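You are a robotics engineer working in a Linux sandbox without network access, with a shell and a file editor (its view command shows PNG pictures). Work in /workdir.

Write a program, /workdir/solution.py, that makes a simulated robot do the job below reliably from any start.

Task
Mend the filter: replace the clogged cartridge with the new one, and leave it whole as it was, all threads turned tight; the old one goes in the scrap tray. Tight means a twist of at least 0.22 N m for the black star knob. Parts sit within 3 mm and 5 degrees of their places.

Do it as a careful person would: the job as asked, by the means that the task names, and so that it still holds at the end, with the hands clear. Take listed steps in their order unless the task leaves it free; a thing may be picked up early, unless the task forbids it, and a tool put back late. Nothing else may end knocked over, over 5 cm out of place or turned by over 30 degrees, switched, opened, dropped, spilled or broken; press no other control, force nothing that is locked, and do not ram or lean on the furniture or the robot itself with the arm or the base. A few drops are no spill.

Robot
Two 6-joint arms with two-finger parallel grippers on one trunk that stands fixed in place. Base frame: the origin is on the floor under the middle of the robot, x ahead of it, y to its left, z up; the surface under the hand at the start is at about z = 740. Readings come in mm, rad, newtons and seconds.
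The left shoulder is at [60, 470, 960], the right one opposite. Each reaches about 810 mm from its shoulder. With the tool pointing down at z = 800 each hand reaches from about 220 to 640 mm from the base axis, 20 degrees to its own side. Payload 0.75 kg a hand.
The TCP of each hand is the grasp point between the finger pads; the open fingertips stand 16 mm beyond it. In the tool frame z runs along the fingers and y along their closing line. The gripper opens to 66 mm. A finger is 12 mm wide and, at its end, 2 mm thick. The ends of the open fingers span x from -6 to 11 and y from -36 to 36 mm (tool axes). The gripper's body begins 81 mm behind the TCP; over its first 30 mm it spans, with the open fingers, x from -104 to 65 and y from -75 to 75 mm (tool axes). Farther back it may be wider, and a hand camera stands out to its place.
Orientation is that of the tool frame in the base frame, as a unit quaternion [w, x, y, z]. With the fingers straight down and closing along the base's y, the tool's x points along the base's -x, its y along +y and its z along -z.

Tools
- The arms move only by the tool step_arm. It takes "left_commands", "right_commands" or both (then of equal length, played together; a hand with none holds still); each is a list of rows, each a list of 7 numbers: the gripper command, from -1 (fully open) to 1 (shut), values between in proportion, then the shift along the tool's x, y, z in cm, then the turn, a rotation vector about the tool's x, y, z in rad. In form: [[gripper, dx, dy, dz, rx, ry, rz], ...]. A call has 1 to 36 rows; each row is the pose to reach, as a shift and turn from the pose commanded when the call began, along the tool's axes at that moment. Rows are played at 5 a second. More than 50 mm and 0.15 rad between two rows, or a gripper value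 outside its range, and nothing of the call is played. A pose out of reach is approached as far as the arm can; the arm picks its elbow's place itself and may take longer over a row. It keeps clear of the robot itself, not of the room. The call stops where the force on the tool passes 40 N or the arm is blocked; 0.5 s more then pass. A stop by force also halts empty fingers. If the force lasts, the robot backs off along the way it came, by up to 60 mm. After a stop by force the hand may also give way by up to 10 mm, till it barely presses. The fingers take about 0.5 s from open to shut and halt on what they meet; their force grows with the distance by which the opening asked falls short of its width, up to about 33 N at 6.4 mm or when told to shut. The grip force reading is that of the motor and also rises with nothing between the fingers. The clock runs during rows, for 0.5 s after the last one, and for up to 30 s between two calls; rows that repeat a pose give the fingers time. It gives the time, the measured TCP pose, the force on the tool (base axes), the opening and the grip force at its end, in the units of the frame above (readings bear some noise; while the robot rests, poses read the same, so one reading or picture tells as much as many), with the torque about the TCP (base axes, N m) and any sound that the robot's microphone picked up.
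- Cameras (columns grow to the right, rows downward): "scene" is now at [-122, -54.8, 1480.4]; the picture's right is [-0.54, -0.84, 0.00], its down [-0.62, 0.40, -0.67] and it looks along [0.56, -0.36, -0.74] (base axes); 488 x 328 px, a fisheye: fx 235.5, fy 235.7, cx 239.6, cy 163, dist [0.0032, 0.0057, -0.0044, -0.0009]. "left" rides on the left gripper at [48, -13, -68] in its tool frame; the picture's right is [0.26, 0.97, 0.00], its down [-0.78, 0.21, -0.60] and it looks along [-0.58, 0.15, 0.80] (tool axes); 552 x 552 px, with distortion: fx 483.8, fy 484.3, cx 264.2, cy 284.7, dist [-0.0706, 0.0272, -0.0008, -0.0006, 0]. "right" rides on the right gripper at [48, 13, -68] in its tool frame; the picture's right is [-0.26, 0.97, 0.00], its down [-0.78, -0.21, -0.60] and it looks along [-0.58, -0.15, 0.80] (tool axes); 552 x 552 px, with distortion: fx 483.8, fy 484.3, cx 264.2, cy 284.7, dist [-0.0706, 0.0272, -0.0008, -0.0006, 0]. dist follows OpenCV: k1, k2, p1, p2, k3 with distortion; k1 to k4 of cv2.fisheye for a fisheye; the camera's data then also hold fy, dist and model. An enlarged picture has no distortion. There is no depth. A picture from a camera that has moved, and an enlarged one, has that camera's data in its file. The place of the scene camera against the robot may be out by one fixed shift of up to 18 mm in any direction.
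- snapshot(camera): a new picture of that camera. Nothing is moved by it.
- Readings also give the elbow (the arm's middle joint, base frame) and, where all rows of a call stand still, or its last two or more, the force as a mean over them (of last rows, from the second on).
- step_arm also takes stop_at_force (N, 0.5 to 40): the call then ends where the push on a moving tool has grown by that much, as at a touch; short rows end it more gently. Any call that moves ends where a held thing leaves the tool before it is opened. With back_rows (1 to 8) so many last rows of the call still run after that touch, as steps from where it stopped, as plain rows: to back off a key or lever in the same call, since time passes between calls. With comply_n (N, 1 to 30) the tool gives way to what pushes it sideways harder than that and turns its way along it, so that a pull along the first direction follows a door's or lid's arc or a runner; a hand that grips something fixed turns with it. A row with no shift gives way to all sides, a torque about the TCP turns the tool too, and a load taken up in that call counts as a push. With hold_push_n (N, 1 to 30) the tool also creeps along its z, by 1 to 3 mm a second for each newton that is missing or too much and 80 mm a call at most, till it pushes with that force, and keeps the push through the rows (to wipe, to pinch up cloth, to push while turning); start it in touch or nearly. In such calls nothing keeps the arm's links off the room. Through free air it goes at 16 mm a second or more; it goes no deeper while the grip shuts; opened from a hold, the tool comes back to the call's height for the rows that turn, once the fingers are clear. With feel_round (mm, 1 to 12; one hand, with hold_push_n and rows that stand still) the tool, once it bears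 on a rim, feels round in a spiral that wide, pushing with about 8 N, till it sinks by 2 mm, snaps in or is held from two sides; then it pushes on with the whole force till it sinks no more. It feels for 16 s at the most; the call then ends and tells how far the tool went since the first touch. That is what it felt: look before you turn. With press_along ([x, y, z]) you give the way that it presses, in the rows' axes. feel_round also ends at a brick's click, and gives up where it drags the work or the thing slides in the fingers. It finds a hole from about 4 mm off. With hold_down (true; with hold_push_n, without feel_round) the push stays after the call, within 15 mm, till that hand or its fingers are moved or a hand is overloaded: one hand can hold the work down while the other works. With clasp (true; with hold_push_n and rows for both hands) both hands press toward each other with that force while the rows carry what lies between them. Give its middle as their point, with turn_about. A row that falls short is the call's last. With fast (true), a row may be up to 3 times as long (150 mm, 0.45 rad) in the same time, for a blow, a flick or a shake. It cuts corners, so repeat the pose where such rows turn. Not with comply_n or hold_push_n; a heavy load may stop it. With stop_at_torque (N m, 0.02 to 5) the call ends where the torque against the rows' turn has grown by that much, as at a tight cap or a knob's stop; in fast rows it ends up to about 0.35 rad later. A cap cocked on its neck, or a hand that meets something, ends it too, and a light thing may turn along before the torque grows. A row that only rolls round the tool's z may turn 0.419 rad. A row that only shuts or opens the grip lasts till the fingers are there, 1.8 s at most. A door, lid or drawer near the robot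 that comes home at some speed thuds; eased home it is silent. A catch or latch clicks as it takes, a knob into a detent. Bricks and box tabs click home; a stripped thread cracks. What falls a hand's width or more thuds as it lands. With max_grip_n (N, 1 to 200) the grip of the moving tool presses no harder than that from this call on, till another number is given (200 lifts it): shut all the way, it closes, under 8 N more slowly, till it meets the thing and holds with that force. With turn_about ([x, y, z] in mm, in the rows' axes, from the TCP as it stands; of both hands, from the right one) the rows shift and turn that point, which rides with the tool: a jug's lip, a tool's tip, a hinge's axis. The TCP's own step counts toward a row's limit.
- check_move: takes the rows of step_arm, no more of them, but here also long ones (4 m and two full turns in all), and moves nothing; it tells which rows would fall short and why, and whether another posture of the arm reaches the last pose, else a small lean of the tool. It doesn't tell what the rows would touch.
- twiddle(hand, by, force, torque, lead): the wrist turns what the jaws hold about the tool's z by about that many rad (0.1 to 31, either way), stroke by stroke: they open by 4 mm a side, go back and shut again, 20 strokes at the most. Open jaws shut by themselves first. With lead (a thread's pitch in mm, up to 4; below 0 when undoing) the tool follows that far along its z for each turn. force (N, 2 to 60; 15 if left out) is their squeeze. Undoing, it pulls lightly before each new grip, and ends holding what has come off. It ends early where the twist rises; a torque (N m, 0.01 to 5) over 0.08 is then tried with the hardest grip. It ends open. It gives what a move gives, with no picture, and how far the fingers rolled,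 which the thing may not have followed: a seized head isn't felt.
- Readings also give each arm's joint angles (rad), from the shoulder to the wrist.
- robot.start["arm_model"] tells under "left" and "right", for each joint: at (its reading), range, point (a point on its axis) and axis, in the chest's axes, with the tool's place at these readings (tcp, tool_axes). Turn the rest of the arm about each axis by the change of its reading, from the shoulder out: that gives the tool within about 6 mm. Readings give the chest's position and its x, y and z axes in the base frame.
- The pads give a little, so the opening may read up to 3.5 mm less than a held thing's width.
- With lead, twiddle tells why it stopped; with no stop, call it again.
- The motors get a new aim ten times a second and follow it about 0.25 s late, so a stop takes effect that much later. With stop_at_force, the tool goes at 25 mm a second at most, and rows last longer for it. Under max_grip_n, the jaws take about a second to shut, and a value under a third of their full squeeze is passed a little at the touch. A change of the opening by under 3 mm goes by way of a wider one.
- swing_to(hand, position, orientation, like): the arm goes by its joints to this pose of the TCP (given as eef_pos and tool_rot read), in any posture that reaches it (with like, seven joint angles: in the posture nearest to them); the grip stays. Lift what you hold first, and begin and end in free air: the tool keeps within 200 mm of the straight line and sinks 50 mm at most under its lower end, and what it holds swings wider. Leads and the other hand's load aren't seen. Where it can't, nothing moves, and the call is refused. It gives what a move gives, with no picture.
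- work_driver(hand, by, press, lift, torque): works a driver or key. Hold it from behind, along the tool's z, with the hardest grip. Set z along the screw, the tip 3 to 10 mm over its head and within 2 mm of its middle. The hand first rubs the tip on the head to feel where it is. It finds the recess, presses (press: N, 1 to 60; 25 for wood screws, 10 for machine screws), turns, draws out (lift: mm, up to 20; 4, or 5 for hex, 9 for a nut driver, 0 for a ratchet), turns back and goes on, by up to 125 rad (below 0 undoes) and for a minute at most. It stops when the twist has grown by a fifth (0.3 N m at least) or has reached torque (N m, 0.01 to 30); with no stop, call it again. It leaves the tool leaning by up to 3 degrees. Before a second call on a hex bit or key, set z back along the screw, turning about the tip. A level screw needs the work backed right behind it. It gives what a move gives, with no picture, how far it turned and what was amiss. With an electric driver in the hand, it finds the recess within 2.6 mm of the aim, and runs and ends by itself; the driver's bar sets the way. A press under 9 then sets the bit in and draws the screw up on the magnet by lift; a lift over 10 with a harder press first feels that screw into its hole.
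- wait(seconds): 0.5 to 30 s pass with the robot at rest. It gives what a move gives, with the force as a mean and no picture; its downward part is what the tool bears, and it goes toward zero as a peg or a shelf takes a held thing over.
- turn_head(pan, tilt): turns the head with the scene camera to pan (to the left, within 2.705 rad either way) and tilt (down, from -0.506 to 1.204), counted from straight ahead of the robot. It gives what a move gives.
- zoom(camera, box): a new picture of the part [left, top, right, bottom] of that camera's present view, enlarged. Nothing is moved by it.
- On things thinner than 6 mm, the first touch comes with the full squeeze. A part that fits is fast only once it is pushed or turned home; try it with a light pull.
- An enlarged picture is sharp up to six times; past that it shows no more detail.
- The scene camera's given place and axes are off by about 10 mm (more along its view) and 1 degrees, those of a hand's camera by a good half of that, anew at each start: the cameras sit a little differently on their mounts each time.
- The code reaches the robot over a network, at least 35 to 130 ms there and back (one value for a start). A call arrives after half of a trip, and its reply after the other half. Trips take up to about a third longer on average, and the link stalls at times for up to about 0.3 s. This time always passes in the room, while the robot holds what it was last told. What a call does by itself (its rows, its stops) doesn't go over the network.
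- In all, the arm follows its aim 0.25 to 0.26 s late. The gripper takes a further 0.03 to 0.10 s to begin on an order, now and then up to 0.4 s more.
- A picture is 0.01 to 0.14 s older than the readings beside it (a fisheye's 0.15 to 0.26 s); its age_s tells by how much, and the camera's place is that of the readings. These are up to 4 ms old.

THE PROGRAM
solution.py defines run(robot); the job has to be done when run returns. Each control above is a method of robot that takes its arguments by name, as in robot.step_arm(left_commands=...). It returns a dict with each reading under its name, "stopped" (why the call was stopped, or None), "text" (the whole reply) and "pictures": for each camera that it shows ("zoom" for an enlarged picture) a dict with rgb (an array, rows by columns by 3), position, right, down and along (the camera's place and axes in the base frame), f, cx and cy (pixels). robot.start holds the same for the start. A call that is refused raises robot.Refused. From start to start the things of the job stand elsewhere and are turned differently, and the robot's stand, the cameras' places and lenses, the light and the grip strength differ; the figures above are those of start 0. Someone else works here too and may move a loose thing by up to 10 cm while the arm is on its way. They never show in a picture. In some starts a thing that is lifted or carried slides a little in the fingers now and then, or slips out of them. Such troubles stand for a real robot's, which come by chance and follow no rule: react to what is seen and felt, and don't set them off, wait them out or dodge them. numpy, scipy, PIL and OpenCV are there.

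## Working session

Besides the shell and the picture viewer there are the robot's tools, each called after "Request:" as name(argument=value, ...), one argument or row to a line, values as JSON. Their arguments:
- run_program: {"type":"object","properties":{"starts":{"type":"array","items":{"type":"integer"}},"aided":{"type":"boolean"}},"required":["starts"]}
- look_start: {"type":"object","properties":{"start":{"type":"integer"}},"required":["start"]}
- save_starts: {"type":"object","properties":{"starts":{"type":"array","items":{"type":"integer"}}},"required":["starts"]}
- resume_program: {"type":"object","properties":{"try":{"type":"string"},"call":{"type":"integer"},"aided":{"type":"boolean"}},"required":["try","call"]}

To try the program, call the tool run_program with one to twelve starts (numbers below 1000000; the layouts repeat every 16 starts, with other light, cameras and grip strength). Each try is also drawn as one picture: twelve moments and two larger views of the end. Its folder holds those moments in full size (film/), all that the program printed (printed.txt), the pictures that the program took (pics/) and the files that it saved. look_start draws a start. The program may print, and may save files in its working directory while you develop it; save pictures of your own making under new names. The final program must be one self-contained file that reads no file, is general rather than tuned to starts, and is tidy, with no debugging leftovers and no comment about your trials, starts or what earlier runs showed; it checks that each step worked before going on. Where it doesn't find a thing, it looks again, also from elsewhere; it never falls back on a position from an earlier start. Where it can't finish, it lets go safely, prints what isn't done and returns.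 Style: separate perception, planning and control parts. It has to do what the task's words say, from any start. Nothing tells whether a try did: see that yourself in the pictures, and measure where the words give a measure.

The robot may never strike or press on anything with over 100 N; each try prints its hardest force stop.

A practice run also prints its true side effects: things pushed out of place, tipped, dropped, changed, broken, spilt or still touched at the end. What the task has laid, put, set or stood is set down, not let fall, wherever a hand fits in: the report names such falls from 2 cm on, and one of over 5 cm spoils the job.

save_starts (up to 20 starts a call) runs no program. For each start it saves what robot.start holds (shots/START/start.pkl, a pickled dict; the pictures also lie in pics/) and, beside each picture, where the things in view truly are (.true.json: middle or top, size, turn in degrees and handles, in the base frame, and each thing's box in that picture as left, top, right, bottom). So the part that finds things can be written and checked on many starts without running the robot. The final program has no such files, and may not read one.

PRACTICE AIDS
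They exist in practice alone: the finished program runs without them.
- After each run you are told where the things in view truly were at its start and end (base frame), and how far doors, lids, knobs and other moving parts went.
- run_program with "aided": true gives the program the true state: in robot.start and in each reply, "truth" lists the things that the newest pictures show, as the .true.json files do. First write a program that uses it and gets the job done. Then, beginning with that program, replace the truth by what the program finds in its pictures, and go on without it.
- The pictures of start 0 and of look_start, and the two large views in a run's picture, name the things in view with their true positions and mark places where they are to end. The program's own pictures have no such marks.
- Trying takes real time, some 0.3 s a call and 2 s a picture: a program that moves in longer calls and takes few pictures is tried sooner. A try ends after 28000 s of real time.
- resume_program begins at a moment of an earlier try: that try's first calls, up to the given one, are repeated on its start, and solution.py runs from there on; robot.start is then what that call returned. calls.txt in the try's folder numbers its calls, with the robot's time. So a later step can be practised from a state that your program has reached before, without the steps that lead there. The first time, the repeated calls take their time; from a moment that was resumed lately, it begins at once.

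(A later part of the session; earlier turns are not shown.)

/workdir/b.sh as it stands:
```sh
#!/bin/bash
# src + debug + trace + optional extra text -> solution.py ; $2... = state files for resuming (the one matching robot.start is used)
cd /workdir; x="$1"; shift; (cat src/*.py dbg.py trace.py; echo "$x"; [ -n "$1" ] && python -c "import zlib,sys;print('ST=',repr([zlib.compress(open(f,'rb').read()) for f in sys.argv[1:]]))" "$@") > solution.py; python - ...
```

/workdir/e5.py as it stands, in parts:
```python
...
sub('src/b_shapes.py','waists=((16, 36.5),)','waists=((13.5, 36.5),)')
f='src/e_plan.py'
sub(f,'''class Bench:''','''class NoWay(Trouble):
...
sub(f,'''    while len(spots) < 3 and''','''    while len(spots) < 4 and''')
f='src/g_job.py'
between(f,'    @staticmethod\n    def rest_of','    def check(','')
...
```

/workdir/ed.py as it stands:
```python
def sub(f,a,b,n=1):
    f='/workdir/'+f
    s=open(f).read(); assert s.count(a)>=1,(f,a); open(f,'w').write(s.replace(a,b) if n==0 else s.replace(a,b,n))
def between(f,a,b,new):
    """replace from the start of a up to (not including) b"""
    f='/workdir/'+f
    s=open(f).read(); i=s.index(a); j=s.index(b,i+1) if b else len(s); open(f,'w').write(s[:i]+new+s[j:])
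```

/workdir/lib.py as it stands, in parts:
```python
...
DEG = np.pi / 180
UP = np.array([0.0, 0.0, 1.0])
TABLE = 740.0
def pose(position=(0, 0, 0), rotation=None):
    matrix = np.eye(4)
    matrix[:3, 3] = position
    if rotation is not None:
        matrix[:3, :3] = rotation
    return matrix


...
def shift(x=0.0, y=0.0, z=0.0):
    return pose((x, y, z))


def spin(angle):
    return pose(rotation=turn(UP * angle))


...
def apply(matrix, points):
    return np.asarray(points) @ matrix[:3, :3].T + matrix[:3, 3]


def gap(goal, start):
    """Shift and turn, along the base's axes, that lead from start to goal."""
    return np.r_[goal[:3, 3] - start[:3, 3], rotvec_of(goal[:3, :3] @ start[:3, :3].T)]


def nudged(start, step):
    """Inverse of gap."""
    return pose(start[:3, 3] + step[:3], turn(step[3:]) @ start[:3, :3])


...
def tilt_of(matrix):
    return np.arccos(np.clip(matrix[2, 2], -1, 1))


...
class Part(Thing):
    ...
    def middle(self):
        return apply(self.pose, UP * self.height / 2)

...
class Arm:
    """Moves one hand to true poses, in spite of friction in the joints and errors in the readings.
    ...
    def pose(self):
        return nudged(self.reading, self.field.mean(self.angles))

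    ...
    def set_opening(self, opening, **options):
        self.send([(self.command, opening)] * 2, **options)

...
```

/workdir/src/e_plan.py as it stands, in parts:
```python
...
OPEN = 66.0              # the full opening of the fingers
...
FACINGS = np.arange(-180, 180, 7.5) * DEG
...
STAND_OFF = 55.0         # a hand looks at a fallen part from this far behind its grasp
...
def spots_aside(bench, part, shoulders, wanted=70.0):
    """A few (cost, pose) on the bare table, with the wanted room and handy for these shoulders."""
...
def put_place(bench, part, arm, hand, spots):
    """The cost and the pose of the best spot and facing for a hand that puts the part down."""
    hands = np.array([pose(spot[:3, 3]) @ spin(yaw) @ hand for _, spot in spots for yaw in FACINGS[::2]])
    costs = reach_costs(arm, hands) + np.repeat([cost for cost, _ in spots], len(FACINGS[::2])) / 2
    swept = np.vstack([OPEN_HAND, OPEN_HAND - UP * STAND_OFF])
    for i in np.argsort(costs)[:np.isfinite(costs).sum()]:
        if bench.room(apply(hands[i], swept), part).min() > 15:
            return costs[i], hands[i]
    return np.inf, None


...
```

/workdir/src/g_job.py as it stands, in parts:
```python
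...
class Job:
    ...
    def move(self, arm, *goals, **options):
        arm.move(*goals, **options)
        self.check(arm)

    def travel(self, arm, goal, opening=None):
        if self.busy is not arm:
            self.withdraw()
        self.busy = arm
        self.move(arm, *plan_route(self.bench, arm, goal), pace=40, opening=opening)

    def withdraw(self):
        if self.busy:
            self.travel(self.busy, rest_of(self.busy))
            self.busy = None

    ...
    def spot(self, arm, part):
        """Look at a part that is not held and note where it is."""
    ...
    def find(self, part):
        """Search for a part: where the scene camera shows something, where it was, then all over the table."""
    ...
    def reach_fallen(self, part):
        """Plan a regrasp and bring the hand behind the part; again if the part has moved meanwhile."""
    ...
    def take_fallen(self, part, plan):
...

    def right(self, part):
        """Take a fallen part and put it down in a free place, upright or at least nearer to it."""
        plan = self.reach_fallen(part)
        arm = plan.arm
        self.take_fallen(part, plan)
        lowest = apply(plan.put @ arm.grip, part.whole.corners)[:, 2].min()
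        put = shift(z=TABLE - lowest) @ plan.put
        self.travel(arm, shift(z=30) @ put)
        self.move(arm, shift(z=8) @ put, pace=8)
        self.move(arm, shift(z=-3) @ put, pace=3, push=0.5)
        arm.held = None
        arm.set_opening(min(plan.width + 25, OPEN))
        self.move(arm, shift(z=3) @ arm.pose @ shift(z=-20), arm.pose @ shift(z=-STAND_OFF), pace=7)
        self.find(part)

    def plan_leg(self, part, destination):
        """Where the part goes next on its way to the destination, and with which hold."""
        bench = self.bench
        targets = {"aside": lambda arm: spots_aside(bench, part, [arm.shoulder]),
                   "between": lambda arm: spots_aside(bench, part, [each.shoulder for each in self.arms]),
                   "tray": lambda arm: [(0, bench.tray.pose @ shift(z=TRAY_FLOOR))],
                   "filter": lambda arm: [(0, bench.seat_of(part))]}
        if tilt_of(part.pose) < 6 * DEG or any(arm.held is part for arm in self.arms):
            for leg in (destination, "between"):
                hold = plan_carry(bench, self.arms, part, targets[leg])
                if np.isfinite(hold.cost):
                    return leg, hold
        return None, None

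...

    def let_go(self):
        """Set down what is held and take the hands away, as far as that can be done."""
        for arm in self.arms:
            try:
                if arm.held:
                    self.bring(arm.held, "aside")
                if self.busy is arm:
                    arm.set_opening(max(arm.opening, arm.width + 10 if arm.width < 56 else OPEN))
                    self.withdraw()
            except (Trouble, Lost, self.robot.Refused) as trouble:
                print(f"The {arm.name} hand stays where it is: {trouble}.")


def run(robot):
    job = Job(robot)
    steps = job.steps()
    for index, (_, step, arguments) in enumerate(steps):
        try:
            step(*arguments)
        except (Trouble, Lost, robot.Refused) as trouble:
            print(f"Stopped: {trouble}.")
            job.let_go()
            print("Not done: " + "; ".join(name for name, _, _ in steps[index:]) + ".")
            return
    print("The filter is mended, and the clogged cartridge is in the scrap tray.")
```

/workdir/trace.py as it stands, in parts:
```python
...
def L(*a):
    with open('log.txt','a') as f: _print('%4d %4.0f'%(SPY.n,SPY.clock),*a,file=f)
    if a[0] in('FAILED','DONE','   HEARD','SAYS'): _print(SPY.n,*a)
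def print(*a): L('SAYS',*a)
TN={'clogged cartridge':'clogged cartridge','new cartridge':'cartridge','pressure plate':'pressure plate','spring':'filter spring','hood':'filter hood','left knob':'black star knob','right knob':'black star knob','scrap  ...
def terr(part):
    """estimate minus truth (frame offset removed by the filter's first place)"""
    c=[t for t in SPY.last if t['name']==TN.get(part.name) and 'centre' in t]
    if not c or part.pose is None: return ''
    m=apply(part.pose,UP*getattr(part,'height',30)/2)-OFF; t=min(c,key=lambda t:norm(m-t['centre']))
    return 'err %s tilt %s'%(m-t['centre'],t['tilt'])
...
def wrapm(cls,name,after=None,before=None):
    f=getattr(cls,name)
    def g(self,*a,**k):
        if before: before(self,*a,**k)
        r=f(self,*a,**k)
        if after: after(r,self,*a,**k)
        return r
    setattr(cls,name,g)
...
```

View /workdir/runs/041_start14/film.png

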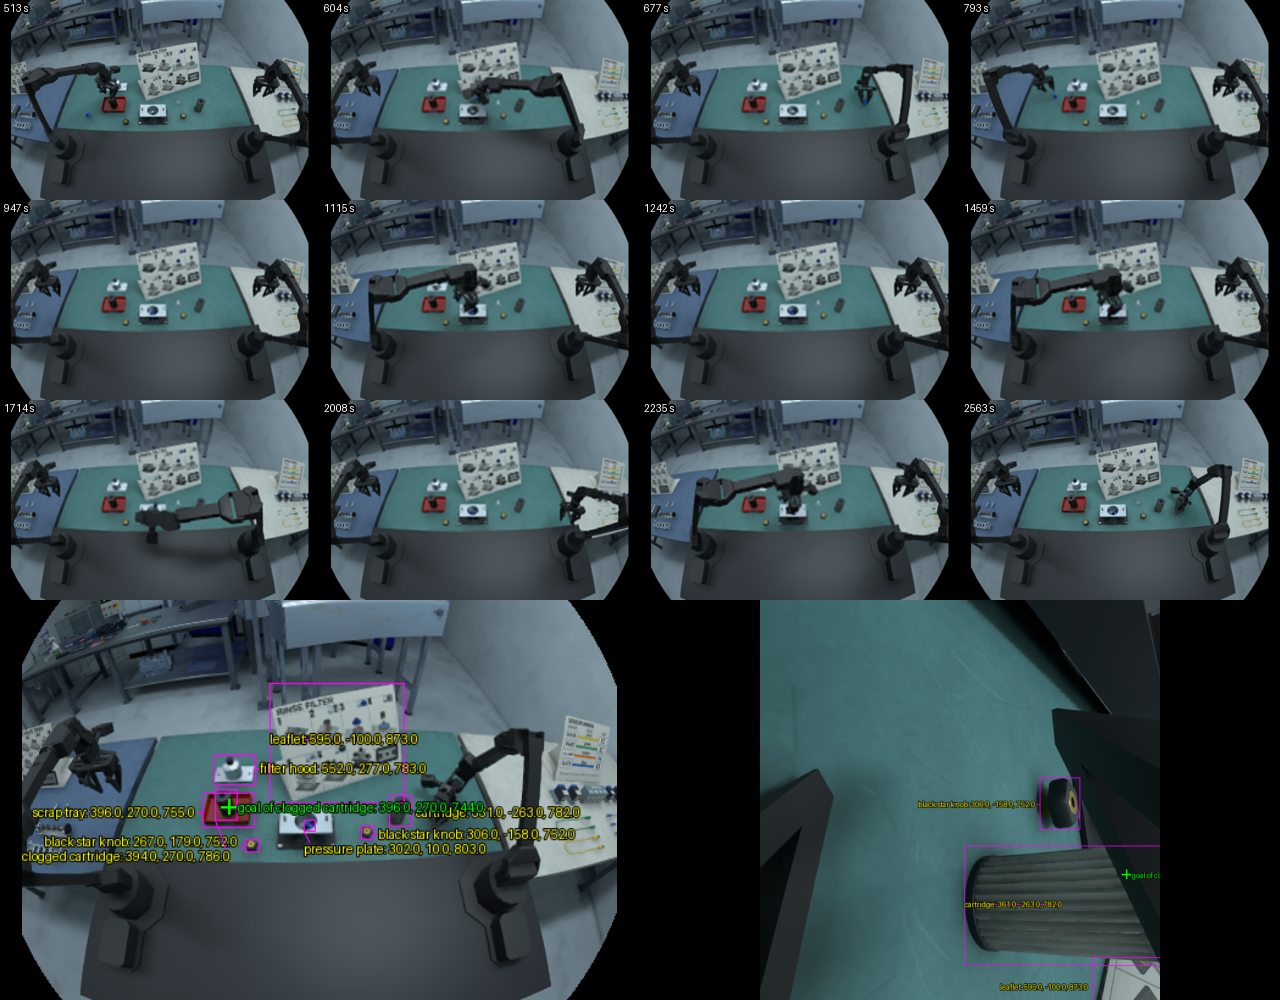

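```bash
cd /workdir && export OMP_NUM_THREADS=1 OPENBLAS_NUM_THREADS=1 && python - <<'E'
from ed import *
between('src/g_job.py','    def right(self','    def plan_leg','''    def put_down(self, arm, hand):
        """Lower the held part onto the table, with the hand turned and placed like this, and back away."""
        put = shift(z=TABLE - apply(hand @ arm.grip, arm.held.whole.corners)[:, 2].min()) @ hand
        self.travel(arm, shift(z=30) @ put)
        self.move(arm, shift(z=8) @ put, pace=8)
        self.move(arm, shift(z=-3) @ put, pace=3, push=0.5)
        arm.held = None
        arm.set_opening(min(arm.width + 25, OPEN))
        self.move(arm, shift(z=3) @ arm.pose @ shift(z=-20), arm.pose @ shift(z=-STAND_OFF), pace=7)

    def right(self, part):
        """Take a fallen part and put it down in a free place, upright or at least nearer to it."""
        plan = self.reach_fallen(part)
        self.take_fallen(part, plan)
        self.put_down(plan.arm, plan.put)
        self.find(part)

''')
between('src/g_job.py','    def let_go(self','def run(robot)','''    def let_go(self):
        """Set down what is held and take the hand away, as far as that can be done."""
        arm, failures = self.busy, (Trouble, Lost, self.robot.Refused)
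        if arm is None:
            return
        if arm.held:
            height = arm.pose[2, 3] - apply(arm.held.pose, arm.held.whole.corners)[:, 2].min()
            spots = spots_aside(self.bench, arm.held, [arm.shoulder])
            _, hand = put_place(self.bench, arm.held, arm, pose(UP * height, arm.pose[:3, :3]), spots)
            with suppress(*failures):
                if hand is not None:
                    self.put_down(arm, hand)
        try:
            arm.held = None
            arm.set_opening(min(arm.width + 10, OPEN))
            self.withdraw()
        except failures as trouble:
            print(f"The {arm.name} hand stays where it is: {trouble}.")


''')
sub('src/e_plan.py','''    hands = np.array([pose(spot[:3, 3]) @ spin(yaw) @ hand for _, spot in spots for yaw in FACINGS[::2]])
''','''    hands = np.reshape([pose(spot[:3, 3]) @ spin(yaw) @ hand for _, spot in spots for yaw in FACINGS[::2]], (-1, 4, 4))
''')
E
cat > drop3.py <<'E'
RATE=0.045; MAXD=4; _mv0=Arm.move; DROPS_DONE=[]
def state(part):
    return [(t['centre'],t['tilt']) for t in SPY.last if t['name']==TN[part.name] and 'centre' in t]
def _move(arm,*goals,**k):
    global RNG
    if 'RNG' not in globals(): RNG=np.random.default_rng(int(abs(arm.reading[0,3])*1000)+int(1000*np.abs(SPY.start['left_eef_pos']).sum()))
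    part=arm.held
    if part and len(DROPS_DONE)<MAXD and not k.get('push') and tilt_of(part.pose)<.2 and RNG.random()<RATE*(3 if len(goals)>2 else 1):
        i=RNG.integers(len(goals)); a=arm.pose if i==0 else goals[i-1]; g=nudged(a,gap(goals[i],a)*RNG.uniform(.1,1))
        _mv0(arm,*goals[:i],g,**k)
        if arm.stopped: return
        DROPS_DONE.append(1); at=part.pose[:3,3]-JOB.bench.housing.pose[:3,3]
        arm.set_opening(min(arm.width+6,OPEN)); SPY.wait(seconds=.5); arm.stopped='left the tool'
        L('SAYS','DROP',part.name,'foot rel',at); return
    _mv0(arm,*goals,**k)
Arm.move=_move
wrapm(Job,'find',lambda r,j,p:L('SAYS',' found',p.name,p.middle()-j.bench.housing.pose[:3,3],'tilt %.0f'%(tilt_of(p.pose)/DEG),terr(p)))
E
./b.sh "$(cat drop3.py)"
```

```text
(no output)
```

Request:
run_program(
  starts=[1,2,4,5,6,11],
  aided=true,
)

```text
start 1: the program ran to its end; ended at 1197 s after 448 calls; force stops 0; side effects: none; picture: runs/042_start1/film.png
truly, at the start (base frame, mm): cartridge middle [279.0, -174.0, 782.0], turned -112.0 degrees; filter hood middle [315.0, 70.0, 853.0], turned -90.0 degrees; black star knob middle [315.0, 128.0, 830.0], turned -90.0 degrees; black star knob middle [315.0, 12.0, 830.0], turned -90.0 degrees; scrap top [395.0, 320.0, 744.0], turned -90.0 degrees; scrap tray middle [395.0, 320.0, 755.0], turned -90.0 degrees; leaflet middle [587.0, 171.0, 873.0], turned -87.0 degrees
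truly, at the end (base frame, mm): filter hood middle [316.0, 70.0, 853.0], turned -90.0 degrees; black star knob middle [315.0, 128.0, 830.0], turned -30.0 degrees; black star knob middle [315.0, 12.0, 830.0], turned -151.0 degrees; clogged cartridge middle [395.0, 320.0, 786.0], turned -61.0 degrees; scrap top [395.0, 320.0, 744.0], turned -90.0 degrees; scrap tray middle [395.0, 320.0, 755.0], turned -90.0 degrees
32 SAYS  found new cartridge [ -36.8 -243.8   43.9] tilt 0 err [-0.8  0.2  1.9] tilt 0
163 SAYS DROP pressure plate foot rel [-43.5 257.3  26.3]
163 SAYS Looking again: the pressure plate slipped out of the fingers.
169 SAYS  found pressure plate [-40.2 257.2  13.9] tilt 0 err [-0.2  1.2 -0.1] tilt 0
259    HEARD heard: thud
260 SAYS DROP hood foot rel [ 139.8 -381.   142.3]
260 SAYS Looking again: the hood slipped out of the fingers.
266 SAYS  found hood [ 140.1 -380.9   43.8] tilt 0 err [ 0.1 -0.9  0.8] tilt 0
367    HEARD heard: thud
368 SAYS DROP left knob foot rel [-40.5 155.3  88.6]
368 SAYS Looking again: the left knob slipped out of the fingers.
374 SAYS  found left knob [-40.1 155.1  11.3] tilt 0 err [-0.1  0.1 -0.7] tilt 0
448 DONE

start 2: the program ran to its end; ended at 1269 s after 467 calls; force stops 0; side effects: none; picture: runs/042_start2/film.png
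truly, at the start (base frame, mm): cartridge middle [370.0, -196.0, 782.0], turned -43.0 degrees; filter hood middle [315.0, 20.0, 853.0], turned -90.0 degrees; black star knob middle [315.0, 78.0, 830.0], turned -90.0 degrees; black star knob middle [315.0, -38.0, 830.0], turned -90.0 degrees; scrap top [395.0, 270.0, 744.0], turned -90.0 degrees; scrap tray middle [395.0, 270.0, 755.0], turned -90.0 degrees; leaflet middle [650.0, 29.0, 873.0], turned -96.0 degrees
truly, at the end (base frame, mm): filter hood middle [315.0, 20.0, 853.0], turned -90.0 degrees; black star knob middle [315.0, 78.0, 830.0], turned 11.0 degrees; black star knob middle [315.0, -38.0, 830.0], turned -171.0 degrees; clogged cartridge middle [395.0, 270.0, 786.0], turned -60.0 degrees; scrap top [395.0, 270.0, 744.0], turned -90.0 degrees; scrap tray middle [395.0, 270.0, 755.0], turned -90.0 degrees
32 SAYS  found new cartridge [  56.5 -218.6   43.7] tilt 0 err [ 1.5 -2.6  1.7] tilt 0
177 SAYS DROP clogged cartridge foot rel [ 0.1 -0.4 27.1]
177 SAYS Looking again: the clogged cartridge slipped out of the fingers.
189 SAYS  found clogged cartridge [ 0.9  0.5 59.9] tilt 0 err [0.9 0.5 1.9] tilt 0
223 SAYS DROP new cartridge foot rel [ -1.5  -2.9 100.2]
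223 SAYS Looking again: the new cartridge slipped out of the fingers.
231 SAYS  found new cartridge [ 0.5  1.  59.5] tilt 0 err [0.5 1.  1.5] tilt 0
310 SAYS DROP hood foot rel [  0.9  -0.9 137.7]
310 SAYS Looking again: the hood slipped out of the fingers.
316 SAYS  found hood [  0.1   0.2 112.5] tilt 0 err [-0.9  0.2 -0.5] tilt 0
467 DONE

start 4: the program ran to its end; ended at 1622 s after 570 calls; force stops 0; side effects: none; picture: runs/042_start4/film.png
truly, at the start (base frame, mm): cartridge middle [341.0, -156.0, 782.0], turned 16.0 degrees; filter hood middle [465.0, -80.0, 853.0], turned -90.0 degrees; black star knob middle [465.0, -22.0, 830.0], turned -90.0 degrees; black star knob middle [465.0, -138.0, 830.0], turned -90.0 degrees; scrap top [545.0, 170.0, 744.0], turned -90.0 degrees; scrap tray middle [545.0, 170.0, 755.0], turned -90.0 degrees
truly, at the end (base frame, mm): filter hood middle [465.0, -80.0, 853.0], turned -90.0 degrees; black star knob middle [465.0, -22.0, 830.0], turned 20.0 degrees; black star knob middle [465.0, -138.0, 830.0], turned -160.0 degrees; clogged cartridge middle [545.0, 167.0, 786.0], turned -105.0 degrees; scrap top [545.0, 170.0, 744.0], turned -90.0 degrees
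32 SAYS  found new cartridge [-122.7  -77.9   43. ] tilt 0 err [ 1.3 -1.9  1. ] tilt 0
281 SAYS DROP spring foot rel [  0.5  -0.1 125.4]
281 SAYS Looking again: the spring slipped out of the fingers.
287 SAYS  found spring [  0.7  -0.6 116.2] tilt 0 err [0.7 0.4 0.2] tilt 0
297 SAYS DROP spring foot rel [ -2.   -1.  139.8]
297 SAYS Looking again: the spring slipped out of the fingers.
303 SAYS  found spring [  0.7   0.1 116.5] tilt 0 err [-0.3  0.1  0.5] tilt 0
338 SAYS DROP hood foot rel [  18.5 -347.4   41.9]
338 SAYS Looking again: the hood slipped out of the fingers.
344 SAYS  found hood [  18.  -348.    42.8] tilt 0 err [ 3.  -1.  -0.2] tilt 0
375 SAYS Looking again: the right knob slipped out of the fingers.
382 SAYS  found right knob [ -23.7 -185.3   11.2] tilt 0 err [ 1.3 -0.3 -0.8] tilt 0
396 SAYS DROP right knob foot rel [  0.5 -57.3 115.9]
396 SAYS Looking again: the right knob slipped out of the fingers.
402 SAYS  found right knob [  0.3 -58.2  97.3] tilt 0 err [ 0.3 -0.2  0.3] tilt 0
570 DONE

start 5: the program ran to its end; ended at 1222 s after 481 calls; force stops 0; side effects: none; picture: runs/042_start5/film.png
truly, at the start (base frame, mm): cartridge middle [385.0, -191.0, 782.0], turned -130.0 degrees; filter hood middle [315.0, 70.0, 853.0], turned -90.0 degrees; black star knob middle [315.0, 128.0, 830.0], turned -90.0 degrees; black star knob middle [315.0, 12.0, 830.0], turned -90.0 degrees; scrap top [395.0, 320.0, 744.0], turned -90.0 degrees; scrap tray middle [395.0, 320.0, 755.0], turned -90.0 degrees; leaflet middle [638.0, -32.0, 873.0], turned -103.0 degrees
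truly, at the end (base frame, mm): filter hood middle [315.0, 71.0, 853.0], turned -90.0 degrees; black star knob middle [315.0, 128.0, 830.0], turned 39.0 degrees; black star knob middle [315.0, 12.0, 830.0], turned 104.0 degrees; clogged cartridge middle [395.0, 320.0, 786.0], turned -53.0 degrees; scrap top [395.0, 320.0, 744.0], turned -90.0 degrees; scrap tray middle [395.0, 320.0, 755.0], turned -90.0 degrees
32 SAYS  found new cartridge [  71.  -261.5   42.3] tilt 0 err [ 1.  -0.5  0.3] tilt 0
125    HEARD heard: thud
126 SAYS DROP hood foot rel [-37.5 157.9 142.6]
126 SAYS Looking again: the hood slipped out of the fingers.
132 SAYS  found hood [-36.7 159.1  43. ] tilt 0 err [-0.7  0.1 -0. ] tilt 0
294    HEARD heard: thud
295 SAYS DROP right knob foot rel [ -15.4 -147.6  134.9]
295 SAYS Looking again: the right knob slipped out of the fingers.
301 SAYS  found right knob [ -14.9 -146.8   10.9] tilt 0 err [ 0.1  0.2 -1.1] tilt 0
385 SAYS DROP left knob foot rel [ -0.5  57.9 115.8]
385 SAYS Looking again: the left knob slipped out of the fingers.
391 SAYS  found left knob [-0.7 57.5 97.9] tilt 0 err [-0.7 -0.5  0.9] tilt 0
481 DONE

start 6: the program ran to its end; ended at 1352 s after 530 calls; force stops 0; side effects: none; picture: runs/042_start6/film.png
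truly, at the start (base frame, mm): cartridge middle [302.0, -198.0, 782.0], turned 92.0 degrees; filter hood middle [415.0, -30.0, 853.0], turned -90.0 degrees; black star knob middle [415.0, 28.0, 830.0], turned -90.0 degrees; black star knob middle [415.0, -88.0, 830.0], turned -90.0 degrees; scrap top [495.0, 220.0, 744.0], turned -90.0 degrees; scrap tray middle [495.0, 220.0, 755.0], turned -90.0 degrees; leaflet middle [619.0, -136.0, 873.0], turned -81.0 degrees
truly, at the end (base frame, mm): filter hood middle [414.0, -29.0, 853.0], turned 90.0 degrees; black star knob middle [415.0, 28.0, 830.0], turned 72.0 degrees; black star knob middle [415.0, -88.0, 830.0], turned 55.0 degrees; clogged cartridge middle [495.0, 219.0, 786.0], turned -68.0 degrees; scrap top [495.0, 220.0, 744.0], turned -90.0 degrees
32 SAYS  found new cartridge [-113.5 -168.    43.8] tilt 0 err [-0.5  0.   1.8] tilt 0
137 SAYS DROP hood foot rel [ 1.  -0.2 85. ]
137 SAYS Looking again: the hood slipped out of the fingers.
143 SAYS  found hood [ -0.7   0.1 112.6] tilt 0 err [ 0.3  0.1 -0.4] tilt 0
157 SAYS DROP hood foot rel [ -10.6 -110.4  133.1]
157 SAYS Looking again: the hood slipped out of the fingers.
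163 SAYS  found hood [ -99.9 -302.9   43.6] tilt 0 err [-2.9  0.1  0.6] tilt 0
194 SAYS DROP pressure plate foot rel [  0.1   0.7 103.4]
194 SAYS Looking again: the pressure plate slipped out of the fingers.
202 SAYS  found pressure plate [ -0.4   0.5 108. ] tilt 0 err [-0.4  0.5  1. ] tilt 0
271    HEARD heard: thud
272 SAYS DROP pressure plate foot rel [  30.9 -306.    90.9]
272 SAYS Looking again: the pressure plate slipped out of the fingers.
278 SAYS  found pressure plate [  13.2 -375.3   15.6] tilt 128 err [-2.8 -0.3  1.6] tilt 128
299 SAYS  found pressure plate [  68.9 -412.3   15. ] tilt 0 err [-4.1 -2.3  1. ] tilt 0
365 SAYS Looking again: the right knob is not where it was.
371 SAYS  found right knob [ -35.  -216.1   14.5] tilt 39 err [-2.  -1.1 -0.5] tilt 40
392 SAYS  found right knob [ -57.1 -248.4   11.9] tilt 0 err [-3.1 -0.4 -0.1] tilt 0
530 DONE

start 11: the program ran to its end; ended at 1224 s after 463 calls; force stops 0; side effects: none; picture: runs/042_start11/film.png
truly, at the start (base frame, mm): cartridge middle [230.0, -213.0, 782.0], turned -139.0 degrees; filter hood middle [315.0, 20.0, 853.0], turned -90.0 degrees; black star knob middle [315.0, 78.0, 830.0], turned -90.0 degrees; black star knob middle [315.0, -38.0, 830.0], turned -90.0 degrees; scrap top [395.0, 270.0, 744.0], turned -90.0 degrees; scrap tray middle [395.0, 270.0, 755.0], turned -90.0 degrees; leaflet middle [616.0, 136.0, 873.0], turned -88.0 degrees
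truly, at the end (base frame, mm): cartridge middle [315.0, 20.0, 798.0], turned -103.0 degrees; pressure plate middle [315.0, 21.0, 847.0], turned -81.0 degrees; filter spring middle [314.0, 20.0, 856.0], turned -90.0 degrees; filter hood middle [315.0, 19.0, 853.0], turned -90.0 degrees; black star knob middle [315.0, 78.0, 830.0], turned -26.0 degrees; black star knob middle [315.0, -38.0, 830.0], turned 125.0 degrees; clogged cartridge middle [394.0, 271.0, 786.0], turned -60.0 degrees; scrap top [395.0, 270.0, 744.0], turned -90.0 degrees; scrap tray middle [395.0, 270.0, 755.0], turned -90.0 degrees
34 SAYS  found new cartridge [ -89.9 -231.5   43.7] tilt 0 err [-4.9  1.5  1.7] tilt 0
110    HEARD heard: thud
111 SAYS DROP right knob foot rel [  18.5 -140.4  132.9]
111 SAYS Looking again: the right knob slipped out of the fingers.
117 SAYS  found right knob [  18.1 -140.2   10.8] tilt 0 err [-2.9 -0.2 -1.2] tilt 0
133 SAYS DROP hood foot rel [ 126.5 -259.1   17.3]
133 SAYS Looking again: the hood slipped out of the fingers.
139 SAYS  found hood [ 126.5 -258.5   43.2] tilt 0 err [-4.5 -2.5  0.2] tilt 0
191 SAYS DROP clogged cartridge foot rel [ 84.3 246.8  45.8]
191 SAYS Looking again: the clogged cartridge slipped out of the fingers.
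197 SAYS  found clogged cartridge [ 84.8 248.   47.8] tilt 0 err [ 5.8 -0.   1.8] tilt 0
224 SAYS DROP new cartridge foot rel [ -79.4 -214.1  112. ]
224 SAYS Looking again: the new cartridge slipped out of the fingers.
232 SAYS  found new cartridge [ -66.4 -194.    43.8] tilt 0 err [-3.4 -0.   1.8] tilt 0
463 DONE
```

```bash
cd /workdir; wc -l src/*.py; grep twist runs/042*/log.txt | head -30; awk 'length>120{print FILENAME": "FNR": "length}' src/*.py
```

```text
   130 src/a_geom.py
   221 src/b_shapes.py
   296 src/c_vision.py
   249 src/d_finding.py
   421 src/e_plan.py
   326 src/f_arm.py
   564 src/g_job.py
  2207 total
runs/042_start1/log.txt: 353  936   twist 0.52 [(7.0, 740.0), (-151.0, 818.0)]
runs/042_start1/log.txt: 445 1187   twist 0.47 [(-30.0, 818.0), (-151.0, 818.0)]
runs/042_start11/log.txt: 381  997   twist 0.54 [(-71.0, 740.0), (125.0, 818.0)]
runs/042_start11/log.txt: 460 1215   twist 0.45 [(-26.0, 818.0), (125.0, 818.0)]
runs/042_start2/log.txt: 397 1053   twist 0.48 [(56.0, 740.0), (-171.0, 818.0)]
runs/042_start2/log.txt: 464 1259   twist 0.48 [(11.0, 818.0), (-171.0, 818.0)]
runs/042_start4/log.txt: 463 1219   twist 0.54 [(115.0, 740.0), (-160.0, 818.0)]
runs/042_start4/log.txt: 567 1613   twist 0.59 [(20.0, 818.0), (-160.0, 818.0)]
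runs/042_start5/log.txt: 366  940   twist 0.46 [(106.0, 740.0), (104.0, 818.0)]
runs/042_start5/log.txt: 478 1212   twist 0.52 [(39.0, 818.0), (104.0, 818.0)]
runs/042_start6/log.txt: 448 1130   twist 0.45 [(158.0, 740.0), (55.0, 818.0)]
runs/042_start6/log.txt: 527 1343   twist 0.5 [(72.0, 818.0), (55.0, 818.0)]
src/b_shapes.py: 186: 121
src/d_finding.py: 196: 122
src/f_arm.py: 298: 121
src/g_job.py: 126: 122
src/g_job.py: 315: 136
```

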